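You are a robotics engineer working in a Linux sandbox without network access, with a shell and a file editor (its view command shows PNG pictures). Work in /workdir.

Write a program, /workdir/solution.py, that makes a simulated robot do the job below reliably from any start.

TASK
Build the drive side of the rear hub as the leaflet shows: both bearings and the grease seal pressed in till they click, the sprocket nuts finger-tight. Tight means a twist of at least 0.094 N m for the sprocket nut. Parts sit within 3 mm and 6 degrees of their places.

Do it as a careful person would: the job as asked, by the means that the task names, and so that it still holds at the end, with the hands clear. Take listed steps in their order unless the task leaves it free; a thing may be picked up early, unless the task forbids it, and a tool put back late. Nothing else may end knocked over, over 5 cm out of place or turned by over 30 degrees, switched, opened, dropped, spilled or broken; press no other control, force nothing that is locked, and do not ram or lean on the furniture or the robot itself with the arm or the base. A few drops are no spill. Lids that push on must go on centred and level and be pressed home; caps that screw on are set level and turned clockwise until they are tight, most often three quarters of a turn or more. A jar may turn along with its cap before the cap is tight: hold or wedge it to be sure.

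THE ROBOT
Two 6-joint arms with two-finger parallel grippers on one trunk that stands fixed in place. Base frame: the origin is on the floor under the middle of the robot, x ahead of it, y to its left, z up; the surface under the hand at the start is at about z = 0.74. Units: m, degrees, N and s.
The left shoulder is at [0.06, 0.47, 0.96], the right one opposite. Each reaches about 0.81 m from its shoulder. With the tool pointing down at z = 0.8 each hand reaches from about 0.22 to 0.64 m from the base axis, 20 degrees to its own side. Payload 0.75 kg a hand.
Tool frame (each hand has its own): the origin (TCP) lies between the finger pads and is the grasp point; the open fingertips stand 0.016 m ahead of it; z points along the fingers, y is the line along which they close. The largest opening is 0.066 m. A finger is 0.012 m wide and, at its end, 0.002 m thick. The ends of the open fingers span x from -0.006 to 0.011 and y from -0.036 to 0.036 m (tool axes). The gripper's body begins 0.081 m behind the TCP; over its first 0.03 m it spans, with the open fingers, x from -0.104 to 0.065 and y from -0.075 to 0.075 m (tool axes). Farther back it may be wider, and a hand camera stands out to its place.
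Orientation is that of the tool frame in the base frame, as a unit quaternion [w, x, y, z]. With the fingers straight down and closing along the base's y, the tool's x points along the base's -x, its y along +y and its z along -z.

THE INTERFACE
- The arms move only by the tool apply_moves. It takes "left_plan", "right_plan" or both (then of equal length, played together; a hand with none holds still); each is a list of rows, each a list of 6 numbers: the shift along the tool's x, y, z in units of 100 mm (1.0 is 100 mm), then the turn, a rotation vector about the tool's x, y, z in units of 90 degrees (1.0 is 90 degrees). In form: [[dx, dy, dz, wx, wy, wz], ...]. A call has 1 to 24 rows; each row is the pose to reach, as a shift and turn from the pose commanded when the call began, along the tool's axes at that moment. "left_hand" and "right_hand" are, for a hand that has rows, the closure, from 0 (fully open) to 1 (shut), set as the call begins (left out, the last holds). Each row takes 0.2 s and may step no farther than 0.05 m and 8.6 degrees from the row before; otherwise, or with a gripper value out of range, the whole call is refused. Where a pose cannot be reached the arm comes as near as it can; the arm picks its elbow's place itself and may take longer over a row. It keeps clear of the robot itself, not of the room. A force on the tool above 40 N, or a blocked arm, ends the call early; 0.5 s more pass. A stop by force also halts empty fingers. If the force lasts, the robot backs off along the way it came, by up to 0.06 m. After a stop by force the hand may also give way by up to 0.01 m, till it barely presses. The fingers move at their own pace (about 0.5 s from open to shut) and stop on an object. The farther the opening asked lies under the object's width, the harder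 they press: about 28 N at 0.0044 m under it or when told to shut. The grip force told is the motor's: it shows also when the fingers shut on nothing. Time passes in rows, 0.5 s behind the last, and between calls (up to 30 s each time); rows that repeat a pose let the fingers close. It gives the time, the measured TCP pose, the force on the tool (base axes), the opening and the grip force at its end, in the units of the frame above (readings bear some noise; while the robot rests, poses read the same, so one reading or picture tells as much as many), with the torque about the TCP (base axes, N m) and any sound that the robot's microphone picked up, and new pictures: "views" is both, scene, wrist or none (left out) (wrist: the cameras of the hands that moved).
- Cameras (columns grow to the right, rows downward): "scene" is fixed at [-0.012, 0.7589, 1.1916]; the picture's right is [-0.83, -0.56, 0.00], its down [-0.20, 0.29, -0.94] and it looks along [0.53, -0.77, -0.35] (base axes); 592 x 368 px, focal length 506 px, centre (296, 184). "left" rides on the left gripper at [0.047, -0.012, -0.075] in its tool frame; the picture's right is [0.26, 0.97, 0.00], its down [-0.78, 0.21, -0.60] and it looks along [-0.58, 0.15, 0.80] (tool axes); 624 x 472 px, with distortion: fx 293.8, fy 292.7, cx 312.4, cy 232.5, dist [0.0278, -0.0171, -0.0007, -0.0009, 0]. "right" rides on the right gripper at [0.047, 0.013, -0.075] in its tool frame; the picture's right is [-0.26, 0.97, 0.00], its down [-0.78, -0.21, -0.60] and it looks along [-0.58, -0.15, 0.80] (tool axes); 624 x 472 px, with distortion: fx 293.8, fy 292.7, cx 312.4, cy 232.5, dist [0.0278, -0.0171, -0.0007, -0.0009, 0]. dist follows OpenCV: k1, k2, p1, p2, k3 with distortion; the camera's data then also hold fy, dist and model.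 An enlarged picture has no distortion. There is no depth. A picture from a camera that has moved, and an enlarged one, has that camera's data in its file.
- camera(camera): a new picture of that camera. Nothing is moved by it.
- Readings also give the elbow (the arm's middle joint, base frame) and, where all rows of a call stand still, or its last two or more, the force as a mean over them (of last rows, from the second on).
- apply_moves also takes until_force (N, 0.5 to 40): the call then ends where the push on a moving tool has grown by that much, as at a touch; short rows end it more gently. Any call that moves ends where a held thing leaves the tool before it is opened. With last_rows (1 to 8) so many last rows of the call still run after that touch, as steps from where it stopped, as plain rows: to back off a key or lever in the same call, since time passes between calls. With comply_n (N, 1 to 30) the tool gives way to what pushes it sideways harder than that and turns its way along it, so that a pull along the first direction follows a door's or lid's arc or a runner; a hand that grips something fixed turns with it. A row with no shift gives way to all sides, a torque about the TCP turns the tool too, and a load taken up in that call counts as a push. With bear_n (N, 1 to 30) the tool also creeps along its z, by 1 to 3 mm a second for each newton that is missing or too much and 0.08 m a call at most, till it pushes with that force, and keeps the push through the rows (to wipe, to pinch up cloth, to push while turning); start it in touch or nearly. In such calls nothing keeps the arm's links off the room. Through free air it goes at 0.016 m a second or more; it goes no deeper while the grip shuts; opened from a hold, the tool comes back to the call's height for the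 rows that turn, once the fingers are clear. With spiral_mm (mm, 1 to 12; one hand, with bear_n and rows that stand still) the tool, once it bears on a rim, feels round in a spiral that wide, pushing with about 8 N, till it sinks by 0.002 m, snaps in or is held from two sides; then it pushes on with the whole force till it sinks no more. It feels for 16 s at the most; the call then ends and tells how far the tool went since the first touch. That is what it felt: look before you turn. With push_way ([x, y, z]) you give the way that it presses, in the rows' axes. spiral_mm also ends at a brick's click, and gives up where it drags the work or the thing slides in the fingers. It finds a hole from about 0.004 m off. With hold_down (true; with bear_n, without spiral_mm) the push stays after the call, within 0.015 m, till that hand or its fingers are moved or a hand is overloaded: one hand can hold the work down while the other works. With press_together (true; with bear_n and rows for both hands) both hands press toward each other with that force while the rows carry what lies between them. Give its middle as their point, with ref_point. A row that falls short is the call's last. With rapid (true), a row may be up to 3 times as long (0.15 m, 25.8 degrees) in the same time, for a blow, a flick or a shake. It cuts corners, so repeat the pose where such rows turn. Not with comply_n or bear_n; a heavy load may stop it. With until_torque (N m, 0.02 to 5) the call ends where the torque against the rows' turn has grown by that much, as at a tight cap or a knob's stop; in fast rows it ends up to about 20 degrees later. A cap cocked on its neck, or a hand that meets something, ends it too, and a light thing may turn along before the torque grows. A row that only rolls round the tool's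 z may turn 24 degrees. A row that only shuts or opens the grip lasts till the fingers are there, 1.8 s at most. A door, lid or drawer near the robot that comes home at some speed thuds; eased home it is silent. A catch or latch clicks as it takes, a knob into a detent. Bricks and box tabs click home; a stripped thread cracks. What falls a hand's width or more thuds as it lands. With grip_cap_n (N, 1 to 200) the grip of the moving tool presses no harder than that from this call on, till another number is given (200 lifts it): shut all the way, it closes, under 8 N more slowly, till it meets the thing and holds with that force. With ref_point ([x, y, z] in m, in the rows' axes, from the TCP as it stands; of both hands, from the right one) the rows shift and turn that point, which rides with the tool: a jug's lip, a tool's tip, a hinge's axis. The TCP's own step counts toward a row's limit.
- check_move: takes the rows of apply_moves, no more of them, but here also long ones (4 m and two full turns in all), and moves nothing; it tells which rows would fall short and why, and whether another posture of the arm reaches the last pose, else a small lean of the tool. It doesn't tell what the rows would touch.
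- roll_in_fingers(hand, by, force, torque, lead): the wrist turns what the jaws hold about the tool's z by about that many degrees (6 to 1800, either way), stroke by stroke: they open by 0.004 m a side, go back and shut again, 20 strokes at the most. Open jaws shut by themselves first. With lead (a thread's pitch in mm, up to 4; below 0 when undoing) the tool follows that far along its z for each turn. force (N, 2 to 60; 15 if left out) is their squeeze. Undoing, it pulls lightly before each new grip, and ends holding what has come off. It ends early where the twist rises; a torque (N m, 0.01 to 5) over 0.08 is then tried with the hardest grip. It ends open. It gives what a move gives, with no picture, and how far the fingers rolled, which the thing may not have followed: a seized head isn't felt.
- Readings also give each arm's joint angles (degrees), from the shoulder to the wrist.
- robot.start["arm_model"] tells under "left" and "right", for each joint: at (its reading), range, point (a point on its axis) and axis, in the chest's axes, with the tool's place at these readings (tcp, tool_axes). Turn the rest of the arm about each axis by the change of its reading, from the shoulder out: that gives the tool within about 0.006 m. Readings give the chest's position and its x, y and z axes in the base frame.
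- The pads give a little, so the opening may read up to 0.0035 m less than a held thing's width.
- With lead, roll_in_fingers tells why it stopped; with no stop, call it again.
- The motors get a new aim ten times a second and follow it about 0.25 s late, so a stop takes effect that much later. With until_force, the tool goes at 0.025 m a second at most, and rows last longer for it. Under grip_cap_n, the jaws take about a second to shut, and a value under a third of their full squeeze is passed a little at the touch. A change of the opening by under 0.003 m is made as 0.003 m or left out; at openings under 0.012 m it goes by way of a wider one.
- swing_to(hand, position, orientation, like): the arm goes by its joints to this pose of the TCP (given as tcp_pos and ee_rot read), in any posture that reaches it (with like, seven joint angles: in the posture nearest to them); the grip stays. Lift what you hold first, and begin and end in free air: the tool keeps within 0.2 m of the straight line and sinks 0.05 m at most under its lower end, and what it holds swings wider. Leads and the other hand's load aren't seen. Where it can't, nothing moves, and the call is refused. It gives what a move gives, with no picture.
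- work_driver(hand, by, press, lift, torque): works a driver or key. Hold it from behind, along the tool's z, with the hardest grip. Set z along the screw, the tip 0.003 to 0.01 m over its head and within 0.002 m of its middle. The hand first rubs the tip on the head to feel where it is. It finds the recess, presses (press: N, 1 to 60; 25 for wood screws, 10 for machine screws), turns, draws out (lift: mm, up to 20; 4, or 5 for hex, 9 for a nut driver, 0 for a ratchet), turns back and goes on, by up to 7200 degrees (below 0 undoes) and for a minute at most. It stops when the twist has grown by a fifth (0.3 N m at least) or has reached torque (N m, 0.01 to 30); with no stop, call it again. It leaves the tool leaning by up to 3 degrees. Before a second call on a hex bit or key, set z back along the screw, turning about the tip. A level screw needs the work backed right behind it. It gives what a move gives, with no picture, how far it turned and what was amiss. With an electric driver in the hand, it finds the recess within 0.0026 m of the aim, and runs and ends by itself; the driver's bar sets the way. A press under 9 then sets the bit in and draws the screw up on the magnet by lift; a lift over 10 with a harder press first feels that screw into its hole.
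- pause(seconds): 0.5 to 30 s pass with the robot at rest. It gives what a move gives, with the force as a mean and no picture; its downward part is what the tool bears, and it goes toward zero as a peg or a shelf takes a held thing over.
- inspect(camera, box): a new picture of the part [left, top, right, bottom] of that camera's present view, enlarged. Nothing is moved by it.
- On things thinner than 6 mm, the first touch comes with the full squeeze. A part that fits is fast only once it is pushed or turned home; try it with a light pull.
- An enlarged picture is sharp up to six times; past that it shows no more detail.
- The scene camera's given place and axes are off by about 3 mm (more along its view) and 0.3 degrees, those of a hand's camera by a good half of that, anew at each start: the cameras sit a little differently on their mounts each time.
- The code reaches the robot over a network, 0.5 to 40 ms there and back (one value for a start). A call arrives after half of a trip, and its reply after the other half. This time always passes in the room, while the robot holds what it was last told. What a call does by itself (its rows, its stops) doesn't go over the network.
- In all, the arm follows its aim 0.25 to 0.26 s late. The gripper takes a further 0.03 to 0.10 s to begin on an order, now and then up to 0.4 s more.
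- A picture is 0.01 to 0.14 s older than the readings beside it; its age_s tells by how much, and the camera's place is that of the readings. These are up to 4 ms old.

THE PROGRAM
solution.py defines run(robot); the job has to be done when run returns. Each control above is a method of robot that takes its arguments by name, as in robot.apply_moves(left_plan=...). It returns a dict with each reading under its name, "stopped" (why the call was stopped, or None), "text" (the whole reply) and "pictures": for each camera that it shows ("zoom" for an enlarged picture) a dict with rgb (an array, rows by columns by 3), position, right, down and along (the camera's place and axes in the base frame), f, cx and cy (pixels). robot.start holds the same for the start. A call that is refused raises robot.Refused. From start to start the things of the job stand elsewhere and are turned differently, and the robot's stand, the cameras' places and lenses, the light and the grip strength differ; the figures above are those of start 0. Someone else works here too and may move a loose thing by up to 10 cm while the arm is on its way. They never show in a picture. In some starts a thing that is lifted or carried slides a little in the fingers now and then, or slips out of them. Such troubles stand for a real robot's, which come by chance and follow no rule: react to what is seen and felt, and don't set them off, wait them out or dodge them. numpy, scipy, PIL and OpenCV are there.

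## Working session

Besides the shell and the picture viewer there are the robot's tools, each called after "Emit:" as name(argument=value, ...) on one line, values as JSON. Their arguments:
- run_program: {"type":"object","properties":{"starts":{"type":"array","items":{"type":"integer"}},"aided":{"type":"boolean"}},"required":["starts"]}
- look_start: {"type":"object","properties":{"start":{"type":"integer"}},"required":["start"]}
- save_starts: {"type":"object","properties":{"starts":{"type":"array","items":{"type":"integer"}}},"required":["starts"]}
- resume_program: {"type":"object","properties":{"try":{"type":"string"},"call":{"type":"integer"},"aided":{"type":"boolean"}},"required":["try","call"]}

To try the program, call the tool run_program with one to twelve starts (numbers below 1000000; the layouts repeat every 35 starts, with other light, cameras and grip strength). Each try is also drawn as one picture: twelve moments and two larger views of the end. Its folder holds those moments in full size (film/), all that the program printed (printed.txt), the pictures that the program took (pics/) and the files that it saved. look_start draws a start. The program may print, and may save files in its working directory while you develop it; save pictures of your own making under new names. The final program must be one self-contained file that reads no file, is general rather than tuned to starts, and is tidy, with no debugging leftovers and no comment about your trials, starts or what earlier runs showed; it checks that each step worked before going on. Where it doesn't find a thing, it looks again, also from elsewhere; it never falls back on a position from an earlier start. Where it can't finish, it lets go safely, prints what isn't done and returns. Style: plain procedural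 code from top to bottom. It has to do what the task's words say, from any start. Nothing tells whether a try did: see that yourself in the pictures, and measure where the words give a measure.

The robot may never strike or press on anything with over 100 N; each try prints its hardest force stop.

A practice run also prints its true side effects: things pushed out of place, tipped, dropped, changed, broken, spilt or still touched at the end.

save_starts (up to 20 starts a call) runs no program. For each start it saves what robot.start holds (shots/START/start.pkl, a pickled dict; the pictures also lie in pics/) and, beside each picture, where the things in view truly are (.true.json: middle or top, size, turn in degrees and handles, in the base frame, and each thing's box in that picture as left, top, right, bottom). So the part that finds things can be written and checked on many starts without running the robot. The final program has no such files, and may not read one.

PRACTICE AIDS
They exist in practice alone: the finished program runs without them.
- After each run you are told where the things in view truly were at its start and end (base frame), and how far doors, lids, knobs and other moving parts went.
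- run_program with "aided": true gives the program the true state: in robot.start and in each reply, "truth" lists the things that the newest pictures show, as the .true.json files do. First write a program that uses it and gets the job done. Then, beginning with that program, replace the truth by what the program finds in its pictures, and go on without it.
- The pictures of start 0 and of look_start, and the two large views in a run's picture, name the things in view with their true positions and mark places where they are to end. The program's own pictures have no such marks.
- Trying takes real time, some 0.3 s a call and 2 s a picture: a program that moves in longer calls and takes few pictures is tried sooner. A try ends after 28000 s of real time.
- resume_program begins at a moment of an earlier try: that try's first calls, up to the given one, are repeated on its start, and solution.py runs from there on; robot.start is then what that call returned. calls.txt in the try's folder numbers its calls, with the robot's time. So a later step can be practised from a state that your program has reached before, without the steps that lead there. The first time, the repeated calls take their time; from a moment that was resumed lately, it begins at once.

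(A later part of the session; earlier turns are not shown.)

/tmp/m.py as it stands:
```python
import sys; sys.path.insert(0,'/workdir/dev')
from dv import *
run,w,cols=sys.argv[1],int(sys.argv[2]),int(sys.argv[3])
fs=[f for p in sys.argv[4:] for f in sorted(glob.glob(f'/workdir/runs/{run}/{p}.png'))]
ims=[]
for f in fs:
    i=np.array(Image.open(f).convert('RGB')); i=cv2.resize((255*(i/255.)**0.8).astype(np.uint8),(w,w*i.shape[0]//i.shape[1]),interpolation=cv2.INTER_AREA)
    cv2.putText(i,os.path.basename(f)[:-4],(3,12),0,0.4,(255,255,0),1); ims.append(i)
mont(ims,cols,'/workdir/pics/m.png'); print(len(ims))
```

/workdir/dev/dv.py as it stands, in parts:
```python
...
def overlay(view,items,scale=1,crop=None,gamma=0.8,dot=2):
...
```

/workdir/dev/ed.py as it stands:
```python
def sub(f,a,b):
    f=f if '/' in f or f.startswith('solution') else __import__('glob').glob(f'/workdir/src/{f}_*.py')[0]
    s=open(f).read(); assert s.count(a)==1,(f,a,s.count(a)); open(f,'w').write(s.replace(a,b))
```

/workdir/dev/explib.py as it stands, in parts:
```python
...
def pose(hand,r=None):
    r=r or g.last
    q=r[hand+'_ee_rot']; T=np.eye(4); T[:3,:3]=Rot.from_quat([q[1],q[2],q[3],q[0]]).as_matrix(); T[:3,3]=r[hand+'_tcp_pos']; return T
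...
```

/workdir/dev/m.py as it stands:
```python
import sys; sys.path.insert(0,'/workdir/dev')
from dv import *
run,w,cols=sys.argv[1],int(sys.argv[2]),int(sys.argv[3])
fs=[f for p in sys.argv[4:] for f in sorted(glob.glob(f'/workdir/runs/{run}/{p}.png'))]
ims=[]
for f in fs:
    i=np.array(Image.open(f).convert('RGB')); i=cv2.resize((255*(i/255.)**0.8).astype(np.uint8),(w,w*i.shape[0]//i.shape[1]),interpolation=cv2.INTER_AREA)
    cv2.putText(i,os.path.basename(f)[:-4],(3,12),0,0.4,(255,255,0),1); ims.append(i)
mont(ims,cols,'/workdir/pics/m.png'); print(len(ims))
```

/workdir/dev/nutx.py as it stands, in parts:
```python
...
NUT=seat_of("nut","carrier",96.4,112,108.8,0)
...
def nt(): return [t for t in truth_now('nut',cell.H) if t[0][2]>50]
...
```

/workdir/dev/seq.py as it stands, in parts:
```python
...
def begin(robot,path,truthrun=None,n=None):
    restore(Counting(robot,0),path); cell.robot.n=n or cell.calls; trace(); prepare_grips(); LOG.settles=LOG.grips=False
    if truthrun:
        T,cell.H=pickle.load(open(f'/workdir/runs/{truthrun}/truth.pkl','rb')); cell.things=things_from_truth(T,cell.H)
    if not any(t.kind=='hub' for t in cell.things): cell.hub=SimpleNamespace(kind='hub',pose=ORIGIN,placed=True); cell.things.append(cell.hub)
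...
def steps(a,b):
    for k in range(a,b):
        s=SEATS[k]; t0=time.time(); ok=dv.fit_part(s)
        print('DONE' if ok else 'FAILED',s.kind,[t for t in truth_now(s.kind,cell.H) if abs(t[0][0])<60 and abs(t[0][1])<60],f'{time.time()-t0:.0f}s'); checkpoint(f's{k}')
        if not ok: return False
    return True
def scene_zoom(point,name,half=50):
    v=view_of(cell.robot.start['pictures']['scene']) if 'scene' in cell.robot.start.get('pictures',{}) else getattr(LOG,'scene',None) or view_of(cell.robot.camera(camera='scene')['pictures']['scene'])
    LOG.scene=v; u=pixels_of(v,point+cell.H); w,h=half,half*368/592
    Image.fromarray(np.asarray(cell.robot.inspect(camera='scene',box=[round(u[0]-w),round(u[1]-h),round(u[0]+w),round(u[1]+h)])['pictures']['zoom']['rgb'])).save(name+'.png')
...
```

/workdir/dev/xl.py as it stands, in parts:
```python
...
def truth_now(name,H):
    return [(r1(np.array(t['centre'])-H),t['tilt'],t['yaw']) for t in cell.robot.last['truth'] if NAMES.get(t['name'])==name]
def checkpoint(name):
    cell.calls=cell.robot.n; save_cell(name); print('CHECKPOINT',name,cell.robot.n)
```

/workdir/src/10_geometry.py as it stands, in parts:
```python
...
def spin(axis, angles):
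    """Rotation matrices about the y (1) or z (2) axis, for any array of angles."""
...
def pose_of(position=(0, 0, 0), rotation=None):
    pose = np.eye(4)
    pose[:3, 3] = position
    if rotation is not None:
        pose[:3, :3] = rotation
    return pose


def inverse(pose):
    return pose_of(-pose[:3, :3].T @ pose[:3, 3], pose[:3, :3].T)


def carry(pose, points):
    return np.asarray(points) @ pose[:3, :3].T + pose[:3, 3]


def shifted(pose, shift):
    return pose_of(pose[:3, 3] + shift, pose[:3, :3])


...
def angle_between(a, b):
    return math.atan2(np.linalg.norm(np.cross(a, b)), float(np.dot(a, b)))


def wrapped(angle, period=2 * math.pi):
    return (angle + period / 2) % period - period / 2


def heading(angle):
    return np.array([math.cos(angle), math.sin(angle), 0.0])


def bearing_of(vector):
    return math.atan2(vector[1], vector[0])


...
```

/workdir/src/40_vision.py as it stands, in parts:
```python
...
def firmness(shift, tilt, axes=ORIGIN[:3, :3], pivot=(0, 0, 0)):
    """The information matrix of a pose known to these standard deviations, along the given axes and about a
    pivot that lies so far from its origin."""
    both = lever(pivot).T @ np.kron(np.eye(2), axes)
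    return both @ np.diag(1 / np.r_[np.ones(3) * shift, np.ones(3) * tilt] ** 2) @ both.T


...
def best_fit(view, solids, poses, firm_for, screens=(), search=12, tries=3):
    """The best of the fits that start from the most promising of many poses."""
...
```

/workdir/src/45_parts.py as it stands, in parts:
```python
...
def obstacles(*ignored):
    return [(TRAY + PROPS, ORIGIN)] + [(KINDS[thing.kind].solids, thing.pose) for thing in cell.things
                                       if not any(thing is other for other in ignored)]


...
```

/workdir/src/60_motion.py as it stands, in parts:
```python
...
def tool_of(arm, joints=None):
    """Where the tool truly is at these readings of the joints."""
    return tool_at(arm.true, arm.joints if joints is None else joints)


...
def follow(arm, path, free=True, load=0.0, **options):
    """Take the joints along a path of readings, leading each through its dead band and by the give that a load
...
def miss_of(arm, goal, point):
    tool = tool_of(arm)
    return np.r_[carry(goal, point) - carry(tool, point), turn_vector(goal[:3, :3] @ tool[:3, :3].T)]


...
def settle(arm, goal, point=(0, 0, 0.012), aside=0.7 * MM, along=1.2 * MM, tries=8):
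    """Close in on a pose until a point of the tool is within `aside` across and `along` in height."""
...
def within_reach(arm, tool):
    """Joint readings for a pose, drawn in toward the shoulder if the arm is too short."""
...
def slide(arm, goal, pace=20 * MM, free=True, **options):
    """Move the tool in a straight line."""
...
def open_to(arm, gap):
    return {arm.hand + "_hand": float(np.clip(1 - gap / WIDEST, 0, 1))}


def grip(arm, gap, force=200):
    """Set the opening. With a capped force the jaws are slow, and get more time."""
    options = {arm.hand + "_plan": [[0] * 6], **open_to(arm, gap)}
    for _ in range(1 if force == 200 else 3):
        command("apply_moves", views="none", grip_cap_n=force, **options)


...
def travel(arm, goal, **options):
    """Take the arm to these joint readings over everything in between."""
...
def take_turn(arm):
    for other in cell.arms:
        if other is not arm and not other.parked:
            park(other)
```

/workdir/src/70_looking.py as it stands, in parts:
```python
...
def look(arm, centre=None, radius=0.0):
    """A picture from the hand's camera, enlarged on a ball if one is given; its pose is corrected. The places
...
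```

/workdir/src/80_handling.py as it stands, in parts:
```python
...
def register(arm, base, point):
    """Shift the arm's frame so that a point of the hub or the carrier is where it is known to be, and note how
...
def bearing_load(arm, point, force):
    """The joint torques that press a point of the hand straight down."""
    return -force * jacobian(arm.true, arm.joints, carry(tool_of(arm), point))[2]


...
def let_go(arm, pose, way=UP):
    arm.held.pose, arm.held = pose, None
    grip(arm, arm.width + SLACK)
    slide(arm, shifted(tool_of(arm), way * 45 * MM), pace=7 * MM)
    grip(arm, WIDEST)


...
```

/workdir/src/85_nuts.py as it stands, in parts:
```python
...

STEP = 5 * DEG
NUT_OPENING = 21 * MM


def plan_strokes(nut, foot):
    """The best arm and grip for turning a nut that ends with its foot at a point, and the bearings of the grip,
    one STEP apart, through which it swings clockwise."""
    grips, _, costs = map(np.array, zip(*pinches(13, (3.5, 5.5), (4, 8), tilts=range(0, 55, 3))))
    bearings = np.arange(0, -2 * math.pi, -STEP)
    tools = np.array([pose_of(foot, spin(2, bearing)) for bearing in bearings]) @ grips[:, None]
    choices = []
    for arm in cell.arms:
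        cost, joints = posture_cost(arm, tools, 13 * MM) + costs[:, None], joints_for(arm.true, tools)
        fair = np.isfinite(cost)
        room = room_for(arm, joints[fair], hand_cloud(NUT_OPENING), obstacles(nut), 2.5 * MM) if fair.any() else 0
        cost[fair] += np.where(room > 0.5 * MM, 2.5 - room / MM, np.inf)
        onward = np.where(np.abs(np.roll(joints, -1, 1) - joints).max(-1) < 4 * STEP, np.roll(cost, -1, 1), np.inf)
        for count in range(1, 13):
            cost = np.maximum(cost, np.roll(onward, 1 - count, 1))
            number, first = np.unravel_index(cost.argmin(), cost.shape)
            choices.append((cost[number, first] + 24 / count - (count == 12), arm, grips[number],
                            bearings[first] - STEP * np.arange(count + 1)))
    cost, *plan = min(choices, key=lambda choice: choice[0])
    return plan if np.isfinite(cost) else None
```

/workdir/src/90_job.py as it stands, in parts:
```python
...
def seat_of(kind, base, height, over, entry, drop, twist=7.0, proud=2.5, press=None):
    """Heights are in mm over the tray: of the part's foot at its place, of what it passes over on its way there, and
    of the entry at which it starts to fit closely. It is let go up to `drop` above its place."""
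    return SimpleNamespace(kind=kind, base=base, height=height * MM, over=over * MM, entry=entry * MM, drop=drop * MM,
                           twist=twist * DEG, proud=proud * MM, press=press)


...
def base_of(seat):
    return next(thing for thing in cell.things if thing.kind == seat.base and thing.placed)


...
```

```bash
cd /workdir; cat > solution.py <<'E'
import sys; sys.path.insert(0,'/workdir/dev')
from nutx import *
def run(robot):
    begin(robot,'054_start0/on'); K=KINDS['nut']
    side,place=cell.nut; arm=cell.arms[side]; nut=arm.held; base=base_of(NUT); spr=[t for t in cell.things if t.kind=='sprocket'][0]
    place=shifted(place,-UP*.0124)
    dv.let_go(arm,base.pose@shifted(place,UP*.007))
    R=pose_of(rotation=spin(2,-3*DEG)); base.pose=R@base.pose; spr.pose=R@spr.pose
    foot=lambda: (base.pose@place)[:3,3]
    arm,g,B=plan_strokes(nut,foot()); print(arm.hand,B/DEG,angle_between(g[:3,2],-UP)/DEG)
    tool=lambda b,rise: pose_of(foot()+UP*rise,spin(2,b))@g
    def see():
        v=dv.look(arm,foot()+UP*.008,.02)
        poses=[pose_of(foot()+UP*r*MM,spin(2,a*DEG)) for r in (0,3,6,9) for a in range(0,60,15)]
        f=dv.best_fit(v,K.solids,poses,lambda p: firmness(np.array([1.5,1.5,3])*MM,np.array([1,1,10])*DEG),obstacles(nut),v.focal[0]*.02)
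        nut.pose=f.pose; LOG.n+=1; Image.fromarray(overlay(v,[(K.solids,f.pose,obstacles(nut))],dot=2)).save(f'g{LOG.n:03d}.png')
        print('see',LOG.n,round(f.share,2),r1(f.pose[:3,3]-foot()),round(bearing_of(f.pose[:3,0])/DEG%60),nt()); return f.pose[2,3]-foot()[2],bearing_of(f.pose[:3,0])
    take_turn(arm); travel(arm,within_reach(arm,tool(B[6],.03)),**open_to(arm,WIDEST))
    dv.register(arm,base,foot()); spr.pose=pose_of(spr.pose[:3,3],base.pose[:3,:3]); rise,yaw=see()
    dv.grip(arm,NUT_OPENING); anchor=inverse(g)[:3,3]
    slide(arm,tool(B[0],.02+rise)); slide(arm,tool(B[0],rise),pace=5*MM); dv.settle(arm,tool(B[0],rise),anchor,1*MM,1*MM)
    k0=int(np.argmin(np.abs(wrapped(B[:-1]-yaw,60*DEG)))); print('first',k0)
    follow(arm,[within_reach(arm,tool(b,rise)) for b in B[:k0+1]])
    for n in range(14):
        e0=miss_of(arm,tool(B[k0],rise),anchor)
        path=[within_reach(arm,tool(b,rise)) for b in np.r_[[B[k0]]*3,np.linspace(B[k0],B[-1],9)[1:]]]
        follow(arm,path,free=False,**open_to(arm,0)); e1=miss_of(arm,tool(B[-1],rise),anchor); gap=arm.gap; w=arm.wrench
        rise-=1.25*MM*(B[k0]-B[-1])/(360*DEG); k0=0
        follow(arm,[within_reach(arm,tool(b,rise)) for b in np.r_[[B[-1]]*3,np.linspace(B[-1],B[0],9)[1:]]],**open_to(arm,NUT_OPENING))
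        print(n,np.round(e0/U6,1)[[0,1,2,5]],np.round(e1/U6,1)[[0,1,2,5]],r1(gap),np.round(w,2),nt())
        if n%6==5: see()
    cell.nutp=(arm.hand,g,B,rise); checkpoint('mid')
E
```

```text
(no output)
```

Emit:
resume_program(try="054_start0", call=604, aided=true)

```text
start 0: the program ran to its end; ended at 908 s after 47 calls; force stops 0; side effects: none; picture: runs/055_start0/film.png
truly, at the start (base frame, m): distance tube middle [0.63, 0.356, 0.772], turned -63.0 degrees; sealing ring middle [0.6, 0.3, 0.765], turned -90.0 degrees; cush rubber middle [0.46, 0.147, 0.759], turned 121.0 degrees; cush rubber middle [0.473, 0.337, 0.759], turned -98.0 degrees; cush rubber middle [0.503, 0.24, 0.759], turned 101.0 degrees; cush rubber middle [0.393, 0.245, 0.759], turned 92.0 degrees; flanged sleeve middle [0.356, 0.146, 0.756], turned -144.0 degrees; sprocket carrier middle [0.575, -0.185, 0.769], turned -90.0 degrees; axle collar middle [0.346, 0.085, 0.759], turned 138.0 degrees; rear sprocket middle [0.423, -0.27, 0.762], turned -90.0 degrees; hub bearing middle [0.643, 0.251, 0.755], turned 49.0 degrees; carrier bearing middle [0.657, -0.305, 0.753], turned -119.0 degrees; grease seal middle [0.517, -0.301, 0.753], turned 2.0 degrees; sprocket nut middle [0.404, 0.067, 0.754], turned -90.0 degrees; sprocket nut middle [0.351, -0.093, 0.754], turned -132.0 degrees; sprocket nut middle [0.561, 0.16, 0.754], turned -86.0 degrees
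truly, at the end (base frame, m): sprocket carrier middle [0.531, 0.001, 0.837], turned -3.0 degrees; axle collar middle [0.53, 0.001, 0.859], turned 165.0 degrees; rear sprocket middle [0.531, 0.001, 0.842], turned -3.0 degrees; grease seal middle [0.531, 0.001, 0.853], turned -53.0 degrees; sprocket nut middle [0.404, 0.067, 0.754], turned -90.0 degrees; sprocket nut middle [0.481, 0.003, 0.855], turned -70.0 degrees; sprocket nut middle [0.561, 0.16, 0.754], turned -86.0 degrees; sprocket nut middle [0.577, 0.124, 0.754], turned 99.0 degrees; rear hub middle [0.53, 0.0, 0.813], turned -90.0 degrees; hub job board middle [0.495, 0.0, 0.754], turned -90.0 degrees; bearing driver middle [0.39, 0.3, 0.78], turned -90.0 degrees; leaflet middle [0.853, 0.016, 0.873], turned -99.0 degrees
right [-280. -285. -290. -295. -300. -305. -310. -315. -320. -325. -330. -335. -340.] 27.000000000000007
see 5 0.99 [0.0, -0.3, 7.6] 2 [([-49.0, 3.0, 108.0], 0, 32.0)]
first 4
0 [-0.9 -0.1 -0.4  0. ] [-1.3  0.3 -0.7  0.3] 12.1 [ -7.7  -10.7   -0.2    0.25   0.02   0.04] [([-49.0, 3.0, 108.0], 0, -10.0)]
1 [-0.   0.1 -1.5  0.1] [-0.9  0.2 -1.6 -0.1] 12.1 [ -9.6  -12.8    1.4    0.2    0.08   0.03] [([-49.0, 3.0, 108.0], 0, -70.0)]
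2 [-0.6  0.1 -0.9  0.2] [-1.3  0.3 -0.6  0.2] 12.1 [ -8.1  -12.     1.5    0.25   0.02   0.03] [([-49.0, 3.0, 108.0], 0, -130.0)]
3 [ 0.1 -0.6 -0.5  0.1] [-1.4  0.3 -0.5  0.3] 12.1 [ -8.   -11.9    0.     0.27   0.07   0.  ] [([-49.0, 3.0, 108.0], 0, 170.0)]
4 [ 0.1 -0.2 -0.  -0.1] [-1.6  0.3 -0.2  0. ] 12.1 [-7.4  -9.6  -0.3   0.25  0.05  0.06] [([-49.0, 3.0, 107.0], 0, 110.0)]
5 [-1.   0.1 -0.7  0.2] [-1.4  0.2 -0.4  0. ] 12.1 [-7.4  -8.8  -0.6   0.25  0.02  0.04] [([-49.0, 3.0, 107.0], 0, 50.0)]
see 9 0.97 [-0.6, 0.0, 6.1] 20 [([-49.0, 3.0, 107.0], 0, 50.0)]
6 [-0.2 -0.5 -0.6 -0.3] [-1.   0.2 -0.2  0. ] 12.1 [-6.7  -9.3   0.8   0.3   0.01  0.04] [([-50.0, 3.0, 107.0], 0, -10.0)]
7 [-0.   0.4 -0.4 -0.1] [-0.7  0.2 -0.3 -0. ] 12.1 [ -8.9  -10.9    0.2    0.3    0.03   0.02] [([-49.0, 3.0, 107.0], 0, -70.0)]
8 [-0.4 -0.3  0.2  0.2] [-1.   0.4  0.3 -0. ] 12.1 [ -8.2  -11.5    0.4    0.27  -0.02   0.01] [([-49.0, 3.0, 107.0], 0, -130.0)]
9 [0.  0.2 0.6 0.2] [-0.6  0.4  0.6 -0. ] 12.1 [ -7.9  -11.6   -0.3    0.34  -0.04   0.07] [([-49.0, 3.0, 106.0], 0, 170.0)]
10 [ 0.5  0.2 -0.  -0.1] [-0.4  0.1 -0.2 -0.1] 12.1 [ -7.6  -10.4    0.     0.22   0.06   0.04] [([-50.0, 3.0, 106.0], 0, 110.0)]
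11 [ 0.2  0.1  0.4 -0.1] [-1.1  0.4  0.   0.2] 12.1 [ -7.8  -11.2   -0.5    0.28   0.02   0.04] [([-49.0, 3.0, 106.0], 0, 50.0)]
see 13 0.94 [-0.2, -0.5, 4.7] 20 [([-49.0, 3.0, 106.0], 0, 50.0)]
12 [-0.5  0.8  0.   0.1] [-0.9  0.3 -0.   0.2] 12.1 [ -8.2  -11.4    0.9    0.22   0.04   0.05] [([-49.0, 3.0, 106.0], 0, -10.0)]
13 [-0.   0.2  0.6  0.2] [-0.8  0.5  0.5 -0. ] 12.1 [ -8.1  -11.9   -0.1    0.26   0.06   0.04] [([-49.0, 3.0, 106.0], 0, -70.0)]
CHECKPOINT mid 651
```

```bash
cd /workdir; python3 dev/m.py 055_start0 500 3 'g*' 'f001'
```

```text
4
```

View /workdir/pics/m.png

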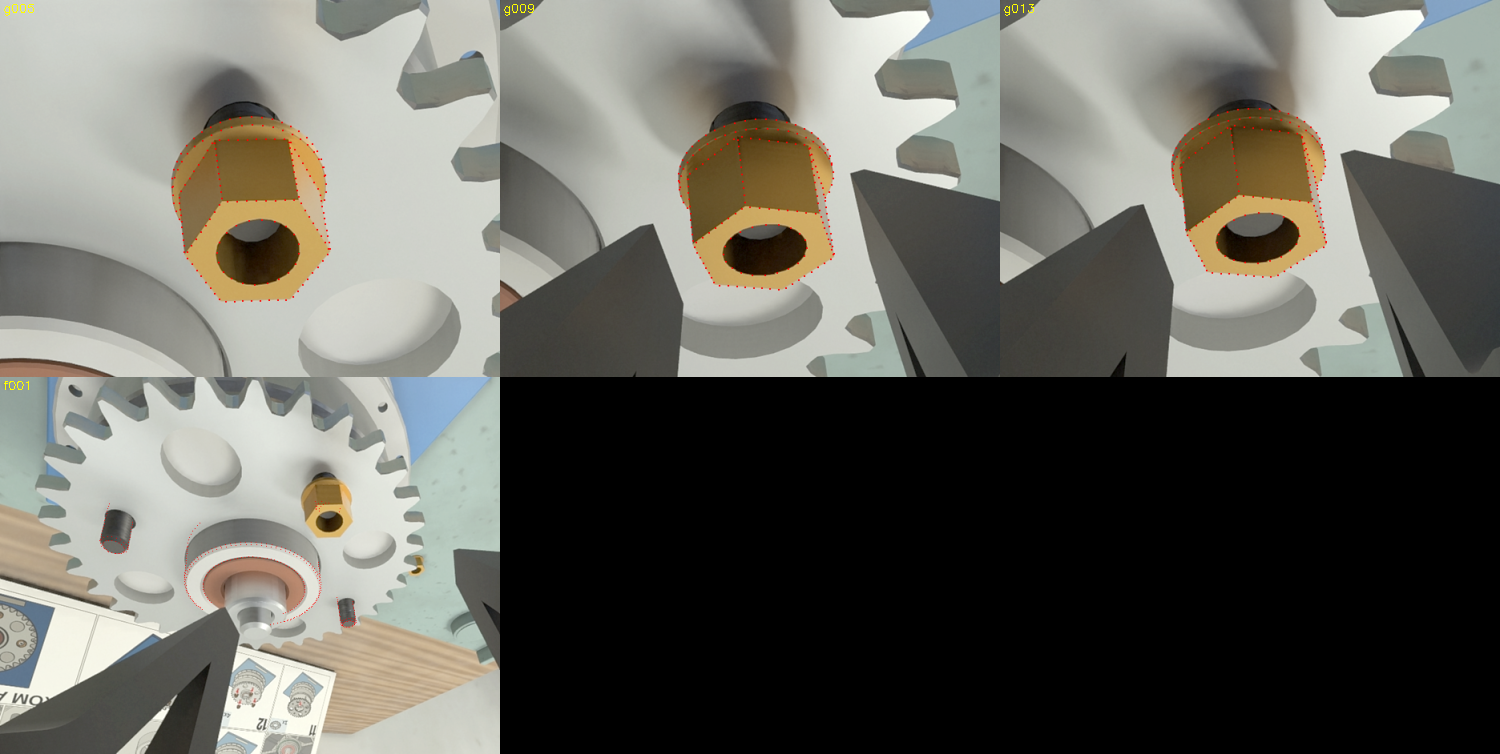

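```bash
cd /workdir; cat >> dev/nutx.py <<'E'
def nut_ctx():
    global arm,g,B,rise,nut,base,place,anchor
    hand,g,B,rise=cell.nutp; arm=cell.arms[HANDS.index(hand)]; base=base_of(NUT); place=shifted(cell.nut[1],-UP*.0124)
    nut=[t for t in cell.things if t.kind=='nut' and t.pose[2,3]>.05][0]; anchor=inverse(g)[:3,3]
def foot(): return (base.pose@place)[:3,3]
def tool(b,rise): return pose_of(foot()+UP*rise,spin(2,b))@g
def see():
    K=KINDS['nut']; v=dv.look(arm,foot()+UP*.008,.02)
    poses=[pose_of(foot()+UP*r*MM,spin(2,a*DEG)) for r in (0,3,6,9) for a in range(0,60,15)]
    f=dv.best_fit(v,K.solids,poses,lambda p: firmness(np.array([1.5,1.5,3])*MM,np.array([1,1,10])*DEG),obstacles(nut),v.focal[0]*.02)
    nut.pose=f.pose; LOG.n+=1; Image.fromarray(overlay(v,[(K.solids,f.pose,obstacles(nut))],dot=2)).save(f'g{LOG.n:03d}.png')
    print('see',LOG.n,round(f.share,2),r1(f.pose[:3,3]-foot()),round(bearing_of(f.pose[:3,0])/DEG%60),nt(),truth_now('carrier',cell.H)); return f.pose[2,3]-foot()[2],bearing_of(f.pose[:3,0])
def stroke(n,quiet=False,**opt):
    global rise
    path=[within_reach(arm,tool(b,rise)) for b in np.r_[[B[0]]*3,np.linspace(B[0],B[-1],9)[1:]]]
    ok=follow(arm,path,free=False,**open_to(arm,0),**opt); e1=miss_of(arm,tool(B[-1],rise),anchor); gap=arm.gap; w=arm.wrench
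    rise=max(0,rise-1.25*MM/6); here=B[-1]-e1[5]
    follow(arm,[within_reach(arm,tool(b,rise)) for b in np.r_[[here]*3,np.linspace(here,B[0],9)[1:]]],**open_to(arm,NUT_OPENING))
    cell.nutp=(arm.hand,g,B,rise)
    if not quiet or not ok: print(n,np.round(e1/U6,1)[[0,1,2,5]],r1(gap),np.round(w[2:],2),nt())
    return ok
E
cat > solution.py <<'E'
import sys; sys.path.insert(0,'/workdir/dev')
from nutx import *
def run(robot):
    begin(robot,'055_start0/mid'); nut_ctx()
    for n in range(30):
        if n in(12,15,18): see(); checkpoint(f'n{n}')
        if not stroke(n,n<14,until_torque=0.15): break
    see(); scene_zoom(foot(),'h1',25); checkpoint('end')
E
```

```text
(no output)
```

Emit:
resume_program(try="055_start0", call=651, aided=true)

```text
start 0: the program ran to its end; ended at 1099 s after 66 calls; force stops 0; side effects: none; picture: runs/056_start0/film.png
truly, at the start (base frame, m): distance tube middle [0.63, 0.356, 0.772], turned -63.0 degrees; sealing ring middle [0.6, 0.3, 0.765], turned -90.0 degrees; cush rubber middle [0.46, 0.147, 0.759], turned 121.0 degrees; cush rubber middle [0.473, 0.337, 0.759], turned -98.0 degrees; cush rubber middle [0.503, 0.24, 0.759], turned 101.0 degrees; cush rubber middle [0.393, 0.245, 0.759], turned 92.0 degrees; flanged sleeve middle [0.356, 0.146, 0.756], turned -144.0 degrees; sprocket carrier middle [0.575, -0.185, 0.769], turned -90.0 degrees; axle collar middle [0.346, 0.085, 0.759], turned 138.0 degrees; rear sprocket middle [0.423, -0.27, 0.762], turned -90.0 degrees; hub bearing middle [0.643, 0.251, 0.755], turned 49.0 degrees; carrier bearing middle [0.657, -0.305, 0.753], turned -119.0 degrees; grease seal middle [0.517, -0.301, 0.753], turned 2.0 degrees; sprocket nut middle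 [0.404, 0.067, 0.754], turned -90.0 degrees; sprocket nut middle [0.351, -0.093, 0.754], turned -132.0 degrees; sprocket nut middle [0.561, 0.16, 0.754], turned -86.0 degrees
truly, at the end (base frame, m): sprocket carrier middle [0.53, 0.001, 0.837], turned -3.0 degrees; axle collar middle [0.531, 0.001, 0.859], turned 164.0 degrees; rear sprocket middle [0.53, 0.001, 0.842], turned -3.0 degrees; grease seal middle [0.53, 0.001, 0.853], turned -53.0 degrees; sprocket nut middle [0.404, 0.067, 0.754], turned -90.0 degrees; sprocket nut middle [0.48, 0.003, 0.85], turned 13.0 degrees; sprocket nut middle [0.561, 0.16, 0.754], turned -86.0 degrees; sprocket nut middle [0.577, 0.124, 0.754], turned 99.0 degrees; rear hub middle [0.53, 0.001, 0.813], turned -90.0 degrees; hub job board middle [0.495, 0.0, 0.754], turned -90.0 degrees; bearing driver middle [0.39, 0.3, 0.78], turned -90.0 degrees; leaflet middle [0.853, 0.016, 0.873], turned -99.0 degrees
see 4 0.97 [-0.8, -1.3, 2.2] 19 [([-50.0, 2.0, 103.0], 0, -71.0)] [([0.0, 0.0, 88.0], 0, -2.0)]
CHECKPOINT n12 676
14 [-2.5  1.4 -0.1  0.2] 12.1 [-0.2   0.28 -0.04  0.04] [([-50.0, 1.0, 102.0], 0, 112.0)]
see 8 0.98 [-1.2, -1.9, 1.5] 22 [([-50.0, 1.0, 102.0], 0, 112.0)] [([0.0, 0.0, 88.0], 0, -2.0)]
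CHECKPOINT n15 683
15 [-2.   1.6  1.   0.5] 12.1 [-0.5   0.29  0.02  0.01] [([-49.0, 1.0, 102.0], 0, 50.0)]
16 [-1.7  0.9  0.3  0.2] 12.1 [0.7  0.26 0.03 0.04] [([-49.0, 2.0, 102.0], 0, -10.0)]
17 [-1.7  1.2 -0.1  0.4] 12.1 [0.   0.25 0.04 0.06] [([-50.0, 2.0, 102.0], 0, -70.0)]
see 12 0.98 [-0.6, -1.4, 0.7] 20 [([-50.0, 2.0, 102.0], 0, -70.0)] [([0.0, 0.0, 88.0], 0, -2.0)]
CHECKPOINT n18 690
18 [-2.2  1.2  0.3  0.2] 12.1 [-0.7   0.3   0.    0.06] [([-50.0, 2.0, 102.0], 0, -129.0)]
19 [-2.1  1.2  0.4  0.4] 12.1 [-0.8   0.3   0.07  0.  ] [([-49.0, 2.0, 101.0], 0, 170.0)]
20 [-1.4  2.3  0.1  0.3] 12.1 [0.   0.3  0.08 0.  ] [([-50.0, 1.0, 101.0], 0, 111.0)]
21 [-2.6  1.9 -0.2  0.6] 12.1 [-1.1   0.28  0.03  0.05] [([-50.0, 1.0, 101.0], 0, 52.0)]
22 [-4.2 -0.3 -0.8 -1.1] 13.6 [ 0.    0.35 -0.03  0.25] [([-50.0, 2.0, 101.0], 0, 16.0)]
23 [-0.9  0.9 -0.2 -0.6] 13.6 [0.2  0.26 0.03 0.17] [([-50.0, 3.0, 101.0], 0, 16.0)]
24 [-1.   0.3 -0.4 -0.6] 13.6 [0.4  0.24 0.04 0.2 ] [([-50.0, 3.0, 101.0], 0, 15.0)]
25 [-0.3  0.6  0.1 -0.8] 13.6 [-0.2   0.3   0.03  0.15] [([-50.0, 3.0, 101.0], 0, 15.0)]
26 [-0.6  0.3  0.1 -0.9] 13.6 [-1.   0.2  0.   0.2] [([-50.0, 3.0, 101.0], 0, 14.0)]
27 [-0.3  0.6 -0.2 -0.9] 13.6 [1.2  0.25 0.03 0.19] [([-50.0, 3.0, 101.0], 0, 14.0)]
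28 [-0.3  0.6 -0.3 -0.6] 13.6 [-0.8   0.26  0.01  0.25] [([-50.0, 3.0, 101.0], 0, 14.0)]
29 [-0.7  0.1 -0.1 -0.5] 13.6 [0.   0.24 0.04 0.21] [([-50.0, 3.0, 101.0], 0, 13.0)]
see 16 0.97 [-0.6, -0.0, -0.2] 43 [([-50.0, 3.0, 101.0], 0, 13.0)] [([0.0, 1.0, 88.0], 0, -3.0)]
CHECKPOINT end 717
```

```bash
cd /workdir
cat >> src/85_nuts.py <<'E'


def see_nut(arm, nut, foot):
    """Measure how a nut stands on its stud. Tells whether it is there."""
    view = look(arm, foot + UP * 8 * MM, 20 * MM)
    poses = [pose_of(foot + UP * rise * MM, spin(2, yaw * DEG)) for rise in (0, 3, 6, 9) for yaw in range(0, 60, 15)]
    firm = firmness(np.array([1.5, 1.5, 3]) * MM, np.array([1, 1, 10]) * DEG)
    found = best_fit(view, KINDS["nut"].solids, poses, lambda _: firm, obstacles(nut), view.focal[0] * 0.025)
    if found.share > 0.6:
        nut.pose = found.pose
    print('   nut', round(found.share, 2), np.round((found.pose[:3, 3] - foot) / MM, 1), round(bearing_of(found.pose[:3, 0]) / DEG % 60))
    return found.share > 0.6


def screw_down(nut, base, stud):
    """Turn a nut down its stud until the jaws slip round it. Tells whether it ended low and was felt to be tight."""
    plan = plan_strokes(nut, carry(base.pose, stud))
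    if plan is None:
        return False
    arm, grasp, bearings = plan
    first, last, anchor = bearings[0], bearings[-1], inverse(grasp)[:3, 3]
    print('== screw', arm.hand, round(first / DEG % 360), round((first - last) / DEG), 'tilt', round(angle_between(grasp[:3, 2], -UP) / DEG), 'cam', round(grasp[2, 0], 1))

    def tool_for(bearing, rise=0.0):
        return pose_of(nut.pose[:3, 3] + UP * rise, spin(2, bearing)) @ grasp

    def height():
        return nut.pose[2, 3] - carry(base.pose, stud)[2]

    def swing(start, end, gap, pieces=1, push=0.0):
        """Set the jaws and swing. Gives the twist about the stud that is read after each piece of the way."""
        path = [within_reach(arm, tool_for(bearing))
                for bearing in np.linspace(start, end, 1 + pieces * math.ceil(abs(end - start) / pieces / (7.6 * DEG)))]
        twists = []
        for k, piece in enumerate(np.array_split(path[1:], pieces)):
            follow(arm, path[:1] * (3 if k == 0 else 0) + list(piece), gap > 0, bearing_load(arm, anchor, push),
                   **open_to(arm, gap))
            twists.append(arm.wrench[5] + np.cross((tool_of(arm) - nut.pose)[:3, 3], arm.wrench[:3])[2])
        return np.array(twists)

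    take_turn(arm)
    travel(arm, within_reach(arm, tool_for(first, 30 * MM)), **open_to(arm, WIDEST))
    register(arm, base, carry(base.pose, stud))
    if not see_nut(arm, nut, carry(base.pose, stud)):
        return False
    grip(arm, NUT_OPENING)
    slide(arm, tool_for(first), pace=5 * MM)
    felt = 0
    for _ in range(11):
        settle(arm, tool_for(first), anchor, 1.2 * MM, 1 * MM)
        if not see_nut(arm, nut, carry(base.pose, stud)) or felt >= 2:
            break
        pieces = math.ceil((first - last) / (21 * DEG)) if height() < 2.2 * MM else 1
        idle = swing(first, last, NUT_OPENING, pieces)
        flats = first - (first - bearing_of(nut.pose[:3, 0]) + 5 * DEG) % (60 * DEG) + 5 * DEG
        start = min(first, flats) if flats > last + STEP else first
        for _ in range(round(2 * math.pi / (first - last))):
            swing(last, start, NUT_OPENING)
            twist = (swing(start, last, 0.0, pieces, 1.5 * (height() > 6 * MM)) - idle).max()
            felt += start == first and height() < 1.5 * MM and twist > 1.4 * TIGHT
            print('      ', round(twist, 2), round(arm.gap / MM, 1), np.round(miss_of(arm, tool_for(last), anchor)[:3] / MM, 1), end='') if twist > 0.08 or arm.gap < 11 * MM else None
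            nut.pose = shifted(nut.pose, -UP * min(PITCH * (start - last) / (2 * math.pi), max(0.0, height())))
            start = first
            if felt >= 2:
                break
        swing(last, first, NUT_OPENING)
    slide(arm, tool_for(first, 45 * MM), pace=7 * MM)
    grip(arm, WIDEST)
    return felt >= 2 and height() < 1.5 * MM
E
python3 - <<'E'
import sys; sys.path.insert(0,'dev')
from ed import sub
sub('85','NUT_OPENING = 21 * MM\n','NUT_OPENING = 21 * MM\nPITCH = 1.25 * MM\nTHREAD = 7.7 * MM\nTIGHT = 0.094\n')
sub('90','''108.8, 20, twist=1.5)])''','''108.8, 20, twist=1.5)]
         + [seat_of("nut", "carrier", 96.4 + THREAD / MM, 108.8, 108.8, 2)] * 4)''')
sub('90','''    taken = [''','''    if seat.kind == "nut":
        places = [place @ pose_of(rotation=spin(2, yaw * DEG)) for place in places for yaw in range(0, 60, 15)]
    taken = [''')
sub('90','''        thing.pose = base.pose @ place
''','''        thing.pose = base.pose @ place
    if thing.placed and seat.kind == "nut":
        return screw_down(thing, base, place[:3, 3] - UP * THREAD)
''')
E
cat > solution.py <<'E'
import sys; sys.path.insert(0,'/workdir/dev')
from seq import *
def run(robot):
    begin(robot,'052_start0/s12')
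    for t in cell.things:
        if t.kind=='nut': t.pose=t.pose@pose_of(rotation=spin(2,90*DEG))
    steps(13,17); print(truth_now('carrier',cell.H)); scene_zoom(UP*.1,'h1')
E
```

```text
(no output)
```

Emit:
resume_program(try="052_start0", call=550, aided=true)

```text
start 0: the program ran to its end; ended at 2183 s after 638 calls; force stops 0; side effects: none; picture: runs/057_start0/film.png
truly, at the start (base frame, m): distance tube middle [0.63, 0.356, 0.772], turned -63.0 degrees; sealing ring middle [0.6, 0.3, 0.765], turned -90.0 degrees; cush rubber middle [0.46, 0.147, 0.759], turned 121.0 degrees; cush rubber middle [0.473, 0.337, 0.759], turned -98.0 degrees; cush rubber middle [0.503, 0.24, 0.759], turned 101.0 degrees; cush rubber middle [0.393, 0.245, 0.759], turned 92.0 degrees; flanged sleeve middle [0.356, 0.146, 0.756], turned -144.0 degrees; sprocket carrier middle [0.575, -0.185, 0.769], turned -90.0 degrees; axle collar middle [0.346, 0.085, 0.759], turned 138.0 degrees; rear sprocket middle [0.423, -0.27, 0.762], turned -90.0 degrees; hub bearing middle [0.643, 0.251, 0.755], turned 49.0 degrees; carrier bearing middle [0.657, -0.305, 0.753], turned -119.0 degrees; grease seal middle [0.517, -0.301, 0.753], turned 2.0 degrees; sprocket nut middle [0.404, 0.067, 0.754], turned -90.0 degrees; sprocket nut middle [0.351, -0.093, 0.754], turned -132.0 degrees; sprocket nut middle [0.561, 0.16, 0.754], turned -86.0 degrees
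truly, at the end (base frame, m): sprocket carrier middle [0.531, 0.001, 0.837], turned 0.0 degrees; axle collar middle [0.531, 0.001, 0.859], turned 165.0 degrees; rear sprocket middle [0.531, 0.001, 0.842], turned 0.0 degrees; grease seal middle [0.531, 0.001, 0.853], turned -50.0 degrees; sprocket nut middle [0.531, 0.051, 0.85], turned -178.0 degrees; sprocket nut middle [0.531, -0.049, 0.85], turned -48.0 degrees; sprocket nut middle [0.481, 0.001, 0.85], turned -130.0 degrees; sprocket nut middle [0.581, 0.001, 0.85], turned 70.0 degrees; rear hub middle [0.531, 0.001, 0.813], turned -90.0 degrees; hub job board middle [0.495, 0.0, 0.754], turned -90.0 degrees; leaflet middle [0.853, 0.016, 0.873], turned -99.0 degrees; bearing driver middle [0.39, 0.3, 0.78], turned -90.0 degrees
0.5
   nut 0.96 [ 0.2 -0.4  7.4] 56
   nut 0.97 [0.1 0.1 7.3] 56
   nut 0.96 [-0.4  0.2  6.1] 50
   nut 0.97 [-0.1 -0.2  4.9] 50
       0.1 12.1 [-1.  -0.1  0.3]   nut 0.97 [ 1.  -0.7  3.8] 50
   nut 0.97 [ 1.3 -0.5  2.5] 50
       0.11 12.1 [-0.4  0.4 -0. ]       0.1 12.1 [0.1 0.1 0.6]       0.14 12.1 [-0.1  0.4  0. ]       0.11 12.1 [ 0.1  0.1 -0. ]       0.08 12.1 [0.  0.4 0.6]       0.15 12.1 [0.1 0.5 0.4]   nut 0.95 [ 1.1 -0.7  1.2] 50
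   nut 0.96 [ 1.2 -0.6 -0.1] 50
       0.28 13.6 [-0.4  0.6 -0. ]   nut 0.89 [ 1.8 -0.9 -0.3] 28
DONE nut [([3.0, 50.0, 101.0], 0, 178.0), ([-2.0, -50.0, 101.0], 0, -51.0)] 598s
CHECKPOINT s14 865
== nut left [-50.   2. 105.] cost 0.3 0.5 tilt 27 roll 0 rise 0
   in [ 0.4 -0.8  0.2] [-0.7 -1.4 -4. ] 5.4
   rise -0.1 -1.5
   seen nut 0.86 236 [ 0.1 -0.1  0.9  0.3  0.1 -2.8]
== screw right 80 60 tilt 24 cam -0.4
   nut 0.99 [-0.  -0.4  7.7] 41
   nut 0.98 [ 0.2 -0.4  7.7] 41
   nut 0.96 [ 0.5 -0.5  6.5] 21
   nut 0.98 [0.5 0.4 5.1] 20
   nut 0.97 [0.2 1.2 3.9] 20
   nut 0.97 [0.3 1.4 2.8] 20
   nut 0.97 [ 0.1 -0.4  1.4] 21
   nut 0.99 [0.6 0.1 0. ] 21
       0.26 12.4 [0.4 0.1 0.6]       0.26 12.4 [ 0.4 -0.8  0.1]   nut 0.95 [ 0.6  1.4 -0.1] 16
DONE nut [([3.0, 50.0, 101.0], 0, 179.0), ([-3.0, -50.0, 101.0], 0, -51.0), ([-50.0, 3.0, 101.0], 0, -133.0)] 492s
CHECKPOINT s15 1019
== nut left [ 50.  -1. 105.] cost 1.6 1.3 tilt 48 roll 0 rise 0
   in [-0.9  0.2  0.6] [-1.4  0.8 -0.1] 5.4
   in [-0.2  0.8 -1.9] [ 0.3  1.2 -4.1] 5.4
   rise -0.2 -1.5
   seen nut 0.95 197 [-0.2  0.4  0.7 -0.  -0.  -1.3]
== screw right 70 55 tilt 36 cam -0.6
   nut 0.99 [-0.3 -0.7  7.6] 56
   nut 0.94 [-0.5 -0.8  6.7] 56
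   nut 0.98 [-0.9 -0.8  6.2] 17
   nut 0.96 [-0.6  1.   4.6] 16
       0.2 12.1 [-0.7  0.5 -0.6]       0.17 12.1 [-0.6  0.3 -0.2]       0.19 12.1 [-0.6  0.4 -0.4]       0.18 12.1 [-1.1 -0.2 -0.2]       0.2 12.1 [-0.1  0.1 -0.4]       0.15 12.1 [-0.1 -0.   0.5]       0.2 12.1 [-0.6 -0.7 -0.8]   nut 0.98 [-0.3  2.4  3.1] 16
   nut 0.96 [0.  3.  1.7] 15
       0.12 12.1 [-1.1  2.4  2.2]       0.09 12.1 [-1.3  1.2 -0.1]       0.09 12.1 [-0.9  1.4  0.2]       0.11 12.1 [-1.6  1.6 -0.2]       0.09 12.1 [-1.5  1.2 -0.3]   nut 0.94 [-0.   2.1 -0.2] 19
       0.13 12.1 [-0.2  0.1 -0.1]       0.17 13.6 [-1.7  0.5 -3. ]   nut 0.9 [ 0.3  2.3 -0.2] 40
DONE nut [([1.0, 51.0, 101.0], 0, -178.0), ([1.0, -49.0, 101.0], 0, -48.0), ([-49.0, 1.0, 101.0], 0, -130.0), ([51.0, 1.0, 101.0], 0, 70.0)] 607s
CHECKPOINT s16 1186
[([1.0, 1.0, 88.0], 0, 0.0)]
```

```bash
cd /workdir; sed -n '700,706p' runs/057_start0/calls.txt | cut -c1-200; head -24 runs/057_start0/printed.txt | cut -c1-220; ls -l --time-style=full-iso runs/056_start0/{solution.py,n12.cell,n15.cell,n18.cell,end.cell} runs/055_start0/{g005.png,g009.png,g013.png} | awk '{print $7,$9}'
```

```text
700 1071.1 s apply_moves
701 1072.2 s apply_moves
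702 1075.0 s apply_moves
703 1076.7 s apply_moves
704 1077.8 s apply_moves
705 1079.0 s apply_moves
706 1081.7 s apply_moves
== nut right [ -0. -50. 105.] cost 0.3 0.3 tilt 24 roll 0 rise 0
   in [ 0.2  0.3 -0.7] [-2.  -0.3 -3.8] 5.3
   rise -0.0 -1.5
   seen nut 0.89 230 [ 0.  -0.   0.7  0.3  0.2  1.5]
== screw right 70 60 tilt 24 cam -0.4
   nut 0.97 [-0.3 -0.3  7.8] 60
   nut 0.96 [-0.3 -0.2  7.6] 60
   nut 0.95 [-0.8 -0.5  6.3] 10
   nut 0.95 [-1.1 -0.6  5.3] 10
   nut 0.98 [-1.3 -0.3  3.9] 10
   nut 0.99 [-1.4 -0.5  2.7] 10
   nut 0.99 [-1.4 -0.4  1.5] 10
   nut 0.98 [-1.5  0.1  0.2] 10
       0.23 13.9 [-0.2  0.6  0.3]       0.29 13.9 [-0.3  0.7 -0. ]       0.27 13.9 [-0.6  0.7 -0.9]   nut 0.98 [-1.6 -0.   0. ] 39
DONE nut [([-3.0, -50.0, 101.0], 0, -51.0)] 472s
CHECKPOINT s13 709
== nut left [  1.  50. 105.] cost 0.3 0.4 tilt 27 roll 0 rise 0
   in [ 0.7  0.3 -0.7] [-0.8  0.4 -3.5] 5.5
   rise 0.5 -1.5
   seen nut 0.83 233 [ 0.3 -0.1  1.3  0.3  0.1 -1.5]
== screw left 350 60 tilt 30 cam -0.5
   nut 0.96 [ 0.2 -0.4  7.4] 56
   nut 0.97 [0.1 0.1 7.3] 56
   nut 0.96 [-0.4  0.2  6.1] 50
10:03:08.700622939 runs/055_start0/g005.png
10:05:15.460627572 runs/055_start0/g009.png
10:07:15.892631973 runs/055_start0/g013.png
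10:21:18.364848194 runs/056_start0/end.cell
10:17:49.396655127 runs/056_start0/n12.cell
10:18:48.740657296 runs/056_start0/n15.cell
10:19:19.740658429 runs/056_start0/n18.cell
10:09:29.465164178 runs/056_start0/solution.py
```

```bash
cd /workdir
python3 - <<'E'
s=open('/workdir/src/85_nuts.py').read()
s=s[:s.index('def screw_down')]+'''def screw_down(nut, base, stud):
    """Turn a nut down its stud until the shut jaws slip round it. Tells whether it ended low and tight."""
    plan = plan_strokes(nut, carry(base.pose, stud))
    if plan is None:
        return False
    arm, grasp, first, last = plan
    anchor, at = inverse(grasp)[:3, 3], first
    print('== screw', arm.hand, round(first / DEG % 360), round((first - last) / DEG), 'tilt', round(angle_between(grasp[:3, 2], -UP) / DEG), 'cam', round(grasp[2, 0], 1))

    def tool_for(bearing, rise=0.0):
        """The carrier has some play; aiming a little toward the stud's proper place keeps it in the middle."""
        proper = base.pose[:3, 3] + 50 * MM * heading(round(bearing_of(nut.pose[:3, 3]) / (90 * DEG)) * 90 * DEG)
        pull = np.clip(proper - nut.pose[:3, 3], -0.8 * MM, 0.8 * MM) * [1, 1, 0]
        return pose_of(nut.pose[:3, 3] + pull + UP * rise, spin(2, bearing)) @ grasp

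    def seen():
        return see_nut(arm, nut, carry(base.pose, stud))

    def height():
        return nut.pose[2, 3] - carry(base.pose, stud)[2]

    def flats():
        return bearing_of(nut.pose[:3, 0])

    def twist():
        return arm.wrench[5] + np.cross((tool_of(arm) - nut.pose)[:3, 3], arm.wrench[:3])[2]

    def swing(end, gap, push=0.0):
        nonlocal at
        bearings, at = np.linspace(at, end, 1 + math.ceil(abs(end - at) / (7.6 * DEG))), end
        follow(arm, [within_reach(arm, tool_for(bearing)) for bearing in bearings], gap > 0,
               bearing_load(arm, anchor, push), **open_to(arm, gap))

    def stroke(start, end):
        swing(start, NUT_OPENING)
        settle(arm, tool_for(start), anchor, 1.6 * MM, 1.4 * MM, tries=3)
        swing(end, 0.0, 1.5 * (height() > 6 * MM))
        nut.pose = shifted(nut.pose, -UP * np.clip(height(), 0, PITCH * (start - end) / (2 * math.pi)))

    def holds_fast():
        before, end = flats(), max(last, min(first - 12 * DEG, last + (flats() - 25 * DEG - last) % FACE))
        start = min(first, end + 25 * DEG)
        stroke(start, end)
        wound = twist()
        grip(arm, NUT_OPENING)
        print('   twist', round(wound - twist(), 2), round((start - end) / DEG))
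        return seen() and abs(wrapped(flats() - before, FACE)) < 0.3 * (start - end) and wound - twist() > TIGHT

    take_turn(arm)
    travel(arm, within_reach(arm, tool_for(first, 30 * MM)), **open_to(arm, WIDEST))
    register(arm, base, carry(base.pose, stud))
    if not seen():
        return False
    grip(arm, NUT_OPENING)
    slide(arm, tool_for(first), pace=5 * MM)
    tight = False
    for _ in range(14):
        start = min(first, last + STEP + (flats() - last - STEP) % FACE)
        for _ in range(math.ceil(np.clip(height() / PITCH + 0.2, 0.3, 0.99) * 2 * math.pi / (first - last))):
            stroke(start, last)
            start = first
        grip(arm, NUT_OPENING)
        if not seen():
            break
        tight = height() < 1 * MM and holds_fast()
        if tight:
            break
    slide(arm, tool_for(at, 45 * MM), pace=7 * MM)
    grip(arm, WIDEST)
    return tight
'''
s=s.replace('''and the bearings of the grip,
    one STEP apart, through which it swings clockwise."""''','''and the bearings of the grip
    from which and to which it swings."""''').replace('''arm, grips[number],
                            bearings[first] - STEP * np.arange(count + 1)))''','''arm, grips[number],
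                            bearings[first], bearings[first] - STEP * count))''').replace('STEP = 5 * DEG\n','STEP = 5 * DEG\nFACE = 60 * DEG\n')
open('/workdir/src/85_nuts.py','w').write(s)
E
cat dev/ortho.py; ls runs/017_start3 | tr '\n' ' '; cat runs/017_start3/solution.py
```

```text
from dv import *
RUNS={int(p.split('start')[1]):p for p in glob.glob('/workdir/runs/01[67]_start*')}
def ortho(run,res=1.0,z=0.0):
    X,Y=np.meshgrid(np.arange(230,-280,-res)*MM,np.arange(470,-480,-res)*MM,indexing='ij'); P=np.stack([X,Y,0*X+z],-1)
    best=np.full(X.shape,9.); im=np.zeros(X.shape+(3,),np.uint8)
    for f in sorted(glob.glob(run+'/sv*.png')):
        v=loadw(f[:-4]); px=pixels_of(v,P); d=np.where(in_sight(v,px),np.linalg.norm(P-v.c,axis=-1),9.); m=d<best
        im[m]=cv2.remap(cv2.GaussianBlur(v.rgb,(0,0),0.6*res),px.astype(np.float32),None,cv2.INTER_LINEAR)[m]; best=np.minimum(best,d)
    return im
if __name__=='__main__':
    ims=[]
    for s in map(int,sys.argv[1:]):
        im=ortho(RUNS[s]); cv2.putText(im,str(s),(5,25),0,1,(255,255,0),2); ims.append(im)
    mont(ims,2,'/workdir/pics/m.png')
cal.cell calls.txt film film.png pics printed.txt solution.py sv00.pkl sv00.png sv01.pkl sv01.png sv02.pkl sv02.png sv03.pkl sv03.png sv04.pkl sv04.png sv05.pkl sv05.png sv06.pkl sv06.png sv07.pkl sv07.png sv08.pkl sv08.png sv09.pkl sv09.png sv10.pkl sv10.png sv11.pkl sv11.png sv12.pkl sv12.png sv13.pkl sv13.png sv14.pkl sv14.png truth.pkl z00.pkl z00.png z01.pkl z01.png z02.pkl z02.png z03.pkl z03.png z04.pkl z04.png z05.pkl z05.png z06.pkl z06.png z08.pkl z08.png z10.pkl z10.png z11.pkl z11.png z12.pkl z12.png z13.pkl z13.png z14.pkl z14.png z15.pkl z15.png import sys; sys.path.insert(0,'/workdir/dev')
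from xl import *
def run(robot):
    t0=time.time(); set_up(robot); T=robot.start['truth']; H=hub_truth(T); pickle.dump((T,H),open('truth.pkl','wb'))
    for arm in cell.arms: park(arm)
    tg=[np.array([x,y,0]) for k,y in enumerate((.35,.175,0,-.175,-.36)) for x in (-.175,-.025,.125)[::1-2*(k%2)]]
    for arm,ks in zip(cell.arms,(range(7,-1,-1),range(8,15))):
        find_hub(arm); calibrate(arm)
        for k in ks:
            if not look_down_on(arm,tg[k],0.3): print('no view',k); continue
            save_view(look(arm,tg[k],0.12),f'sv{k:02d}',c=tg[k])
            for i,t in enumerate(T):
                c=np.array(t['centre'])-H
                if np.argmin([np.linalg.norm(c-g) for g in tg])==k and t['name'] not in('rear sprocket','sprocket carrier'):
                    save_view(look(arm,c,max(.03,np.linalg.norm(t['size'])/2+.012)),f'z{i:02d}',c=c,sv=k)
    save_cell('cal'); print(round(time.time()-t0),round(time.process_time()))
```

```bash
cd /workdir/dev; python3 ortho.py 0 2 3 9 17 18
```

```text
(no output)
```

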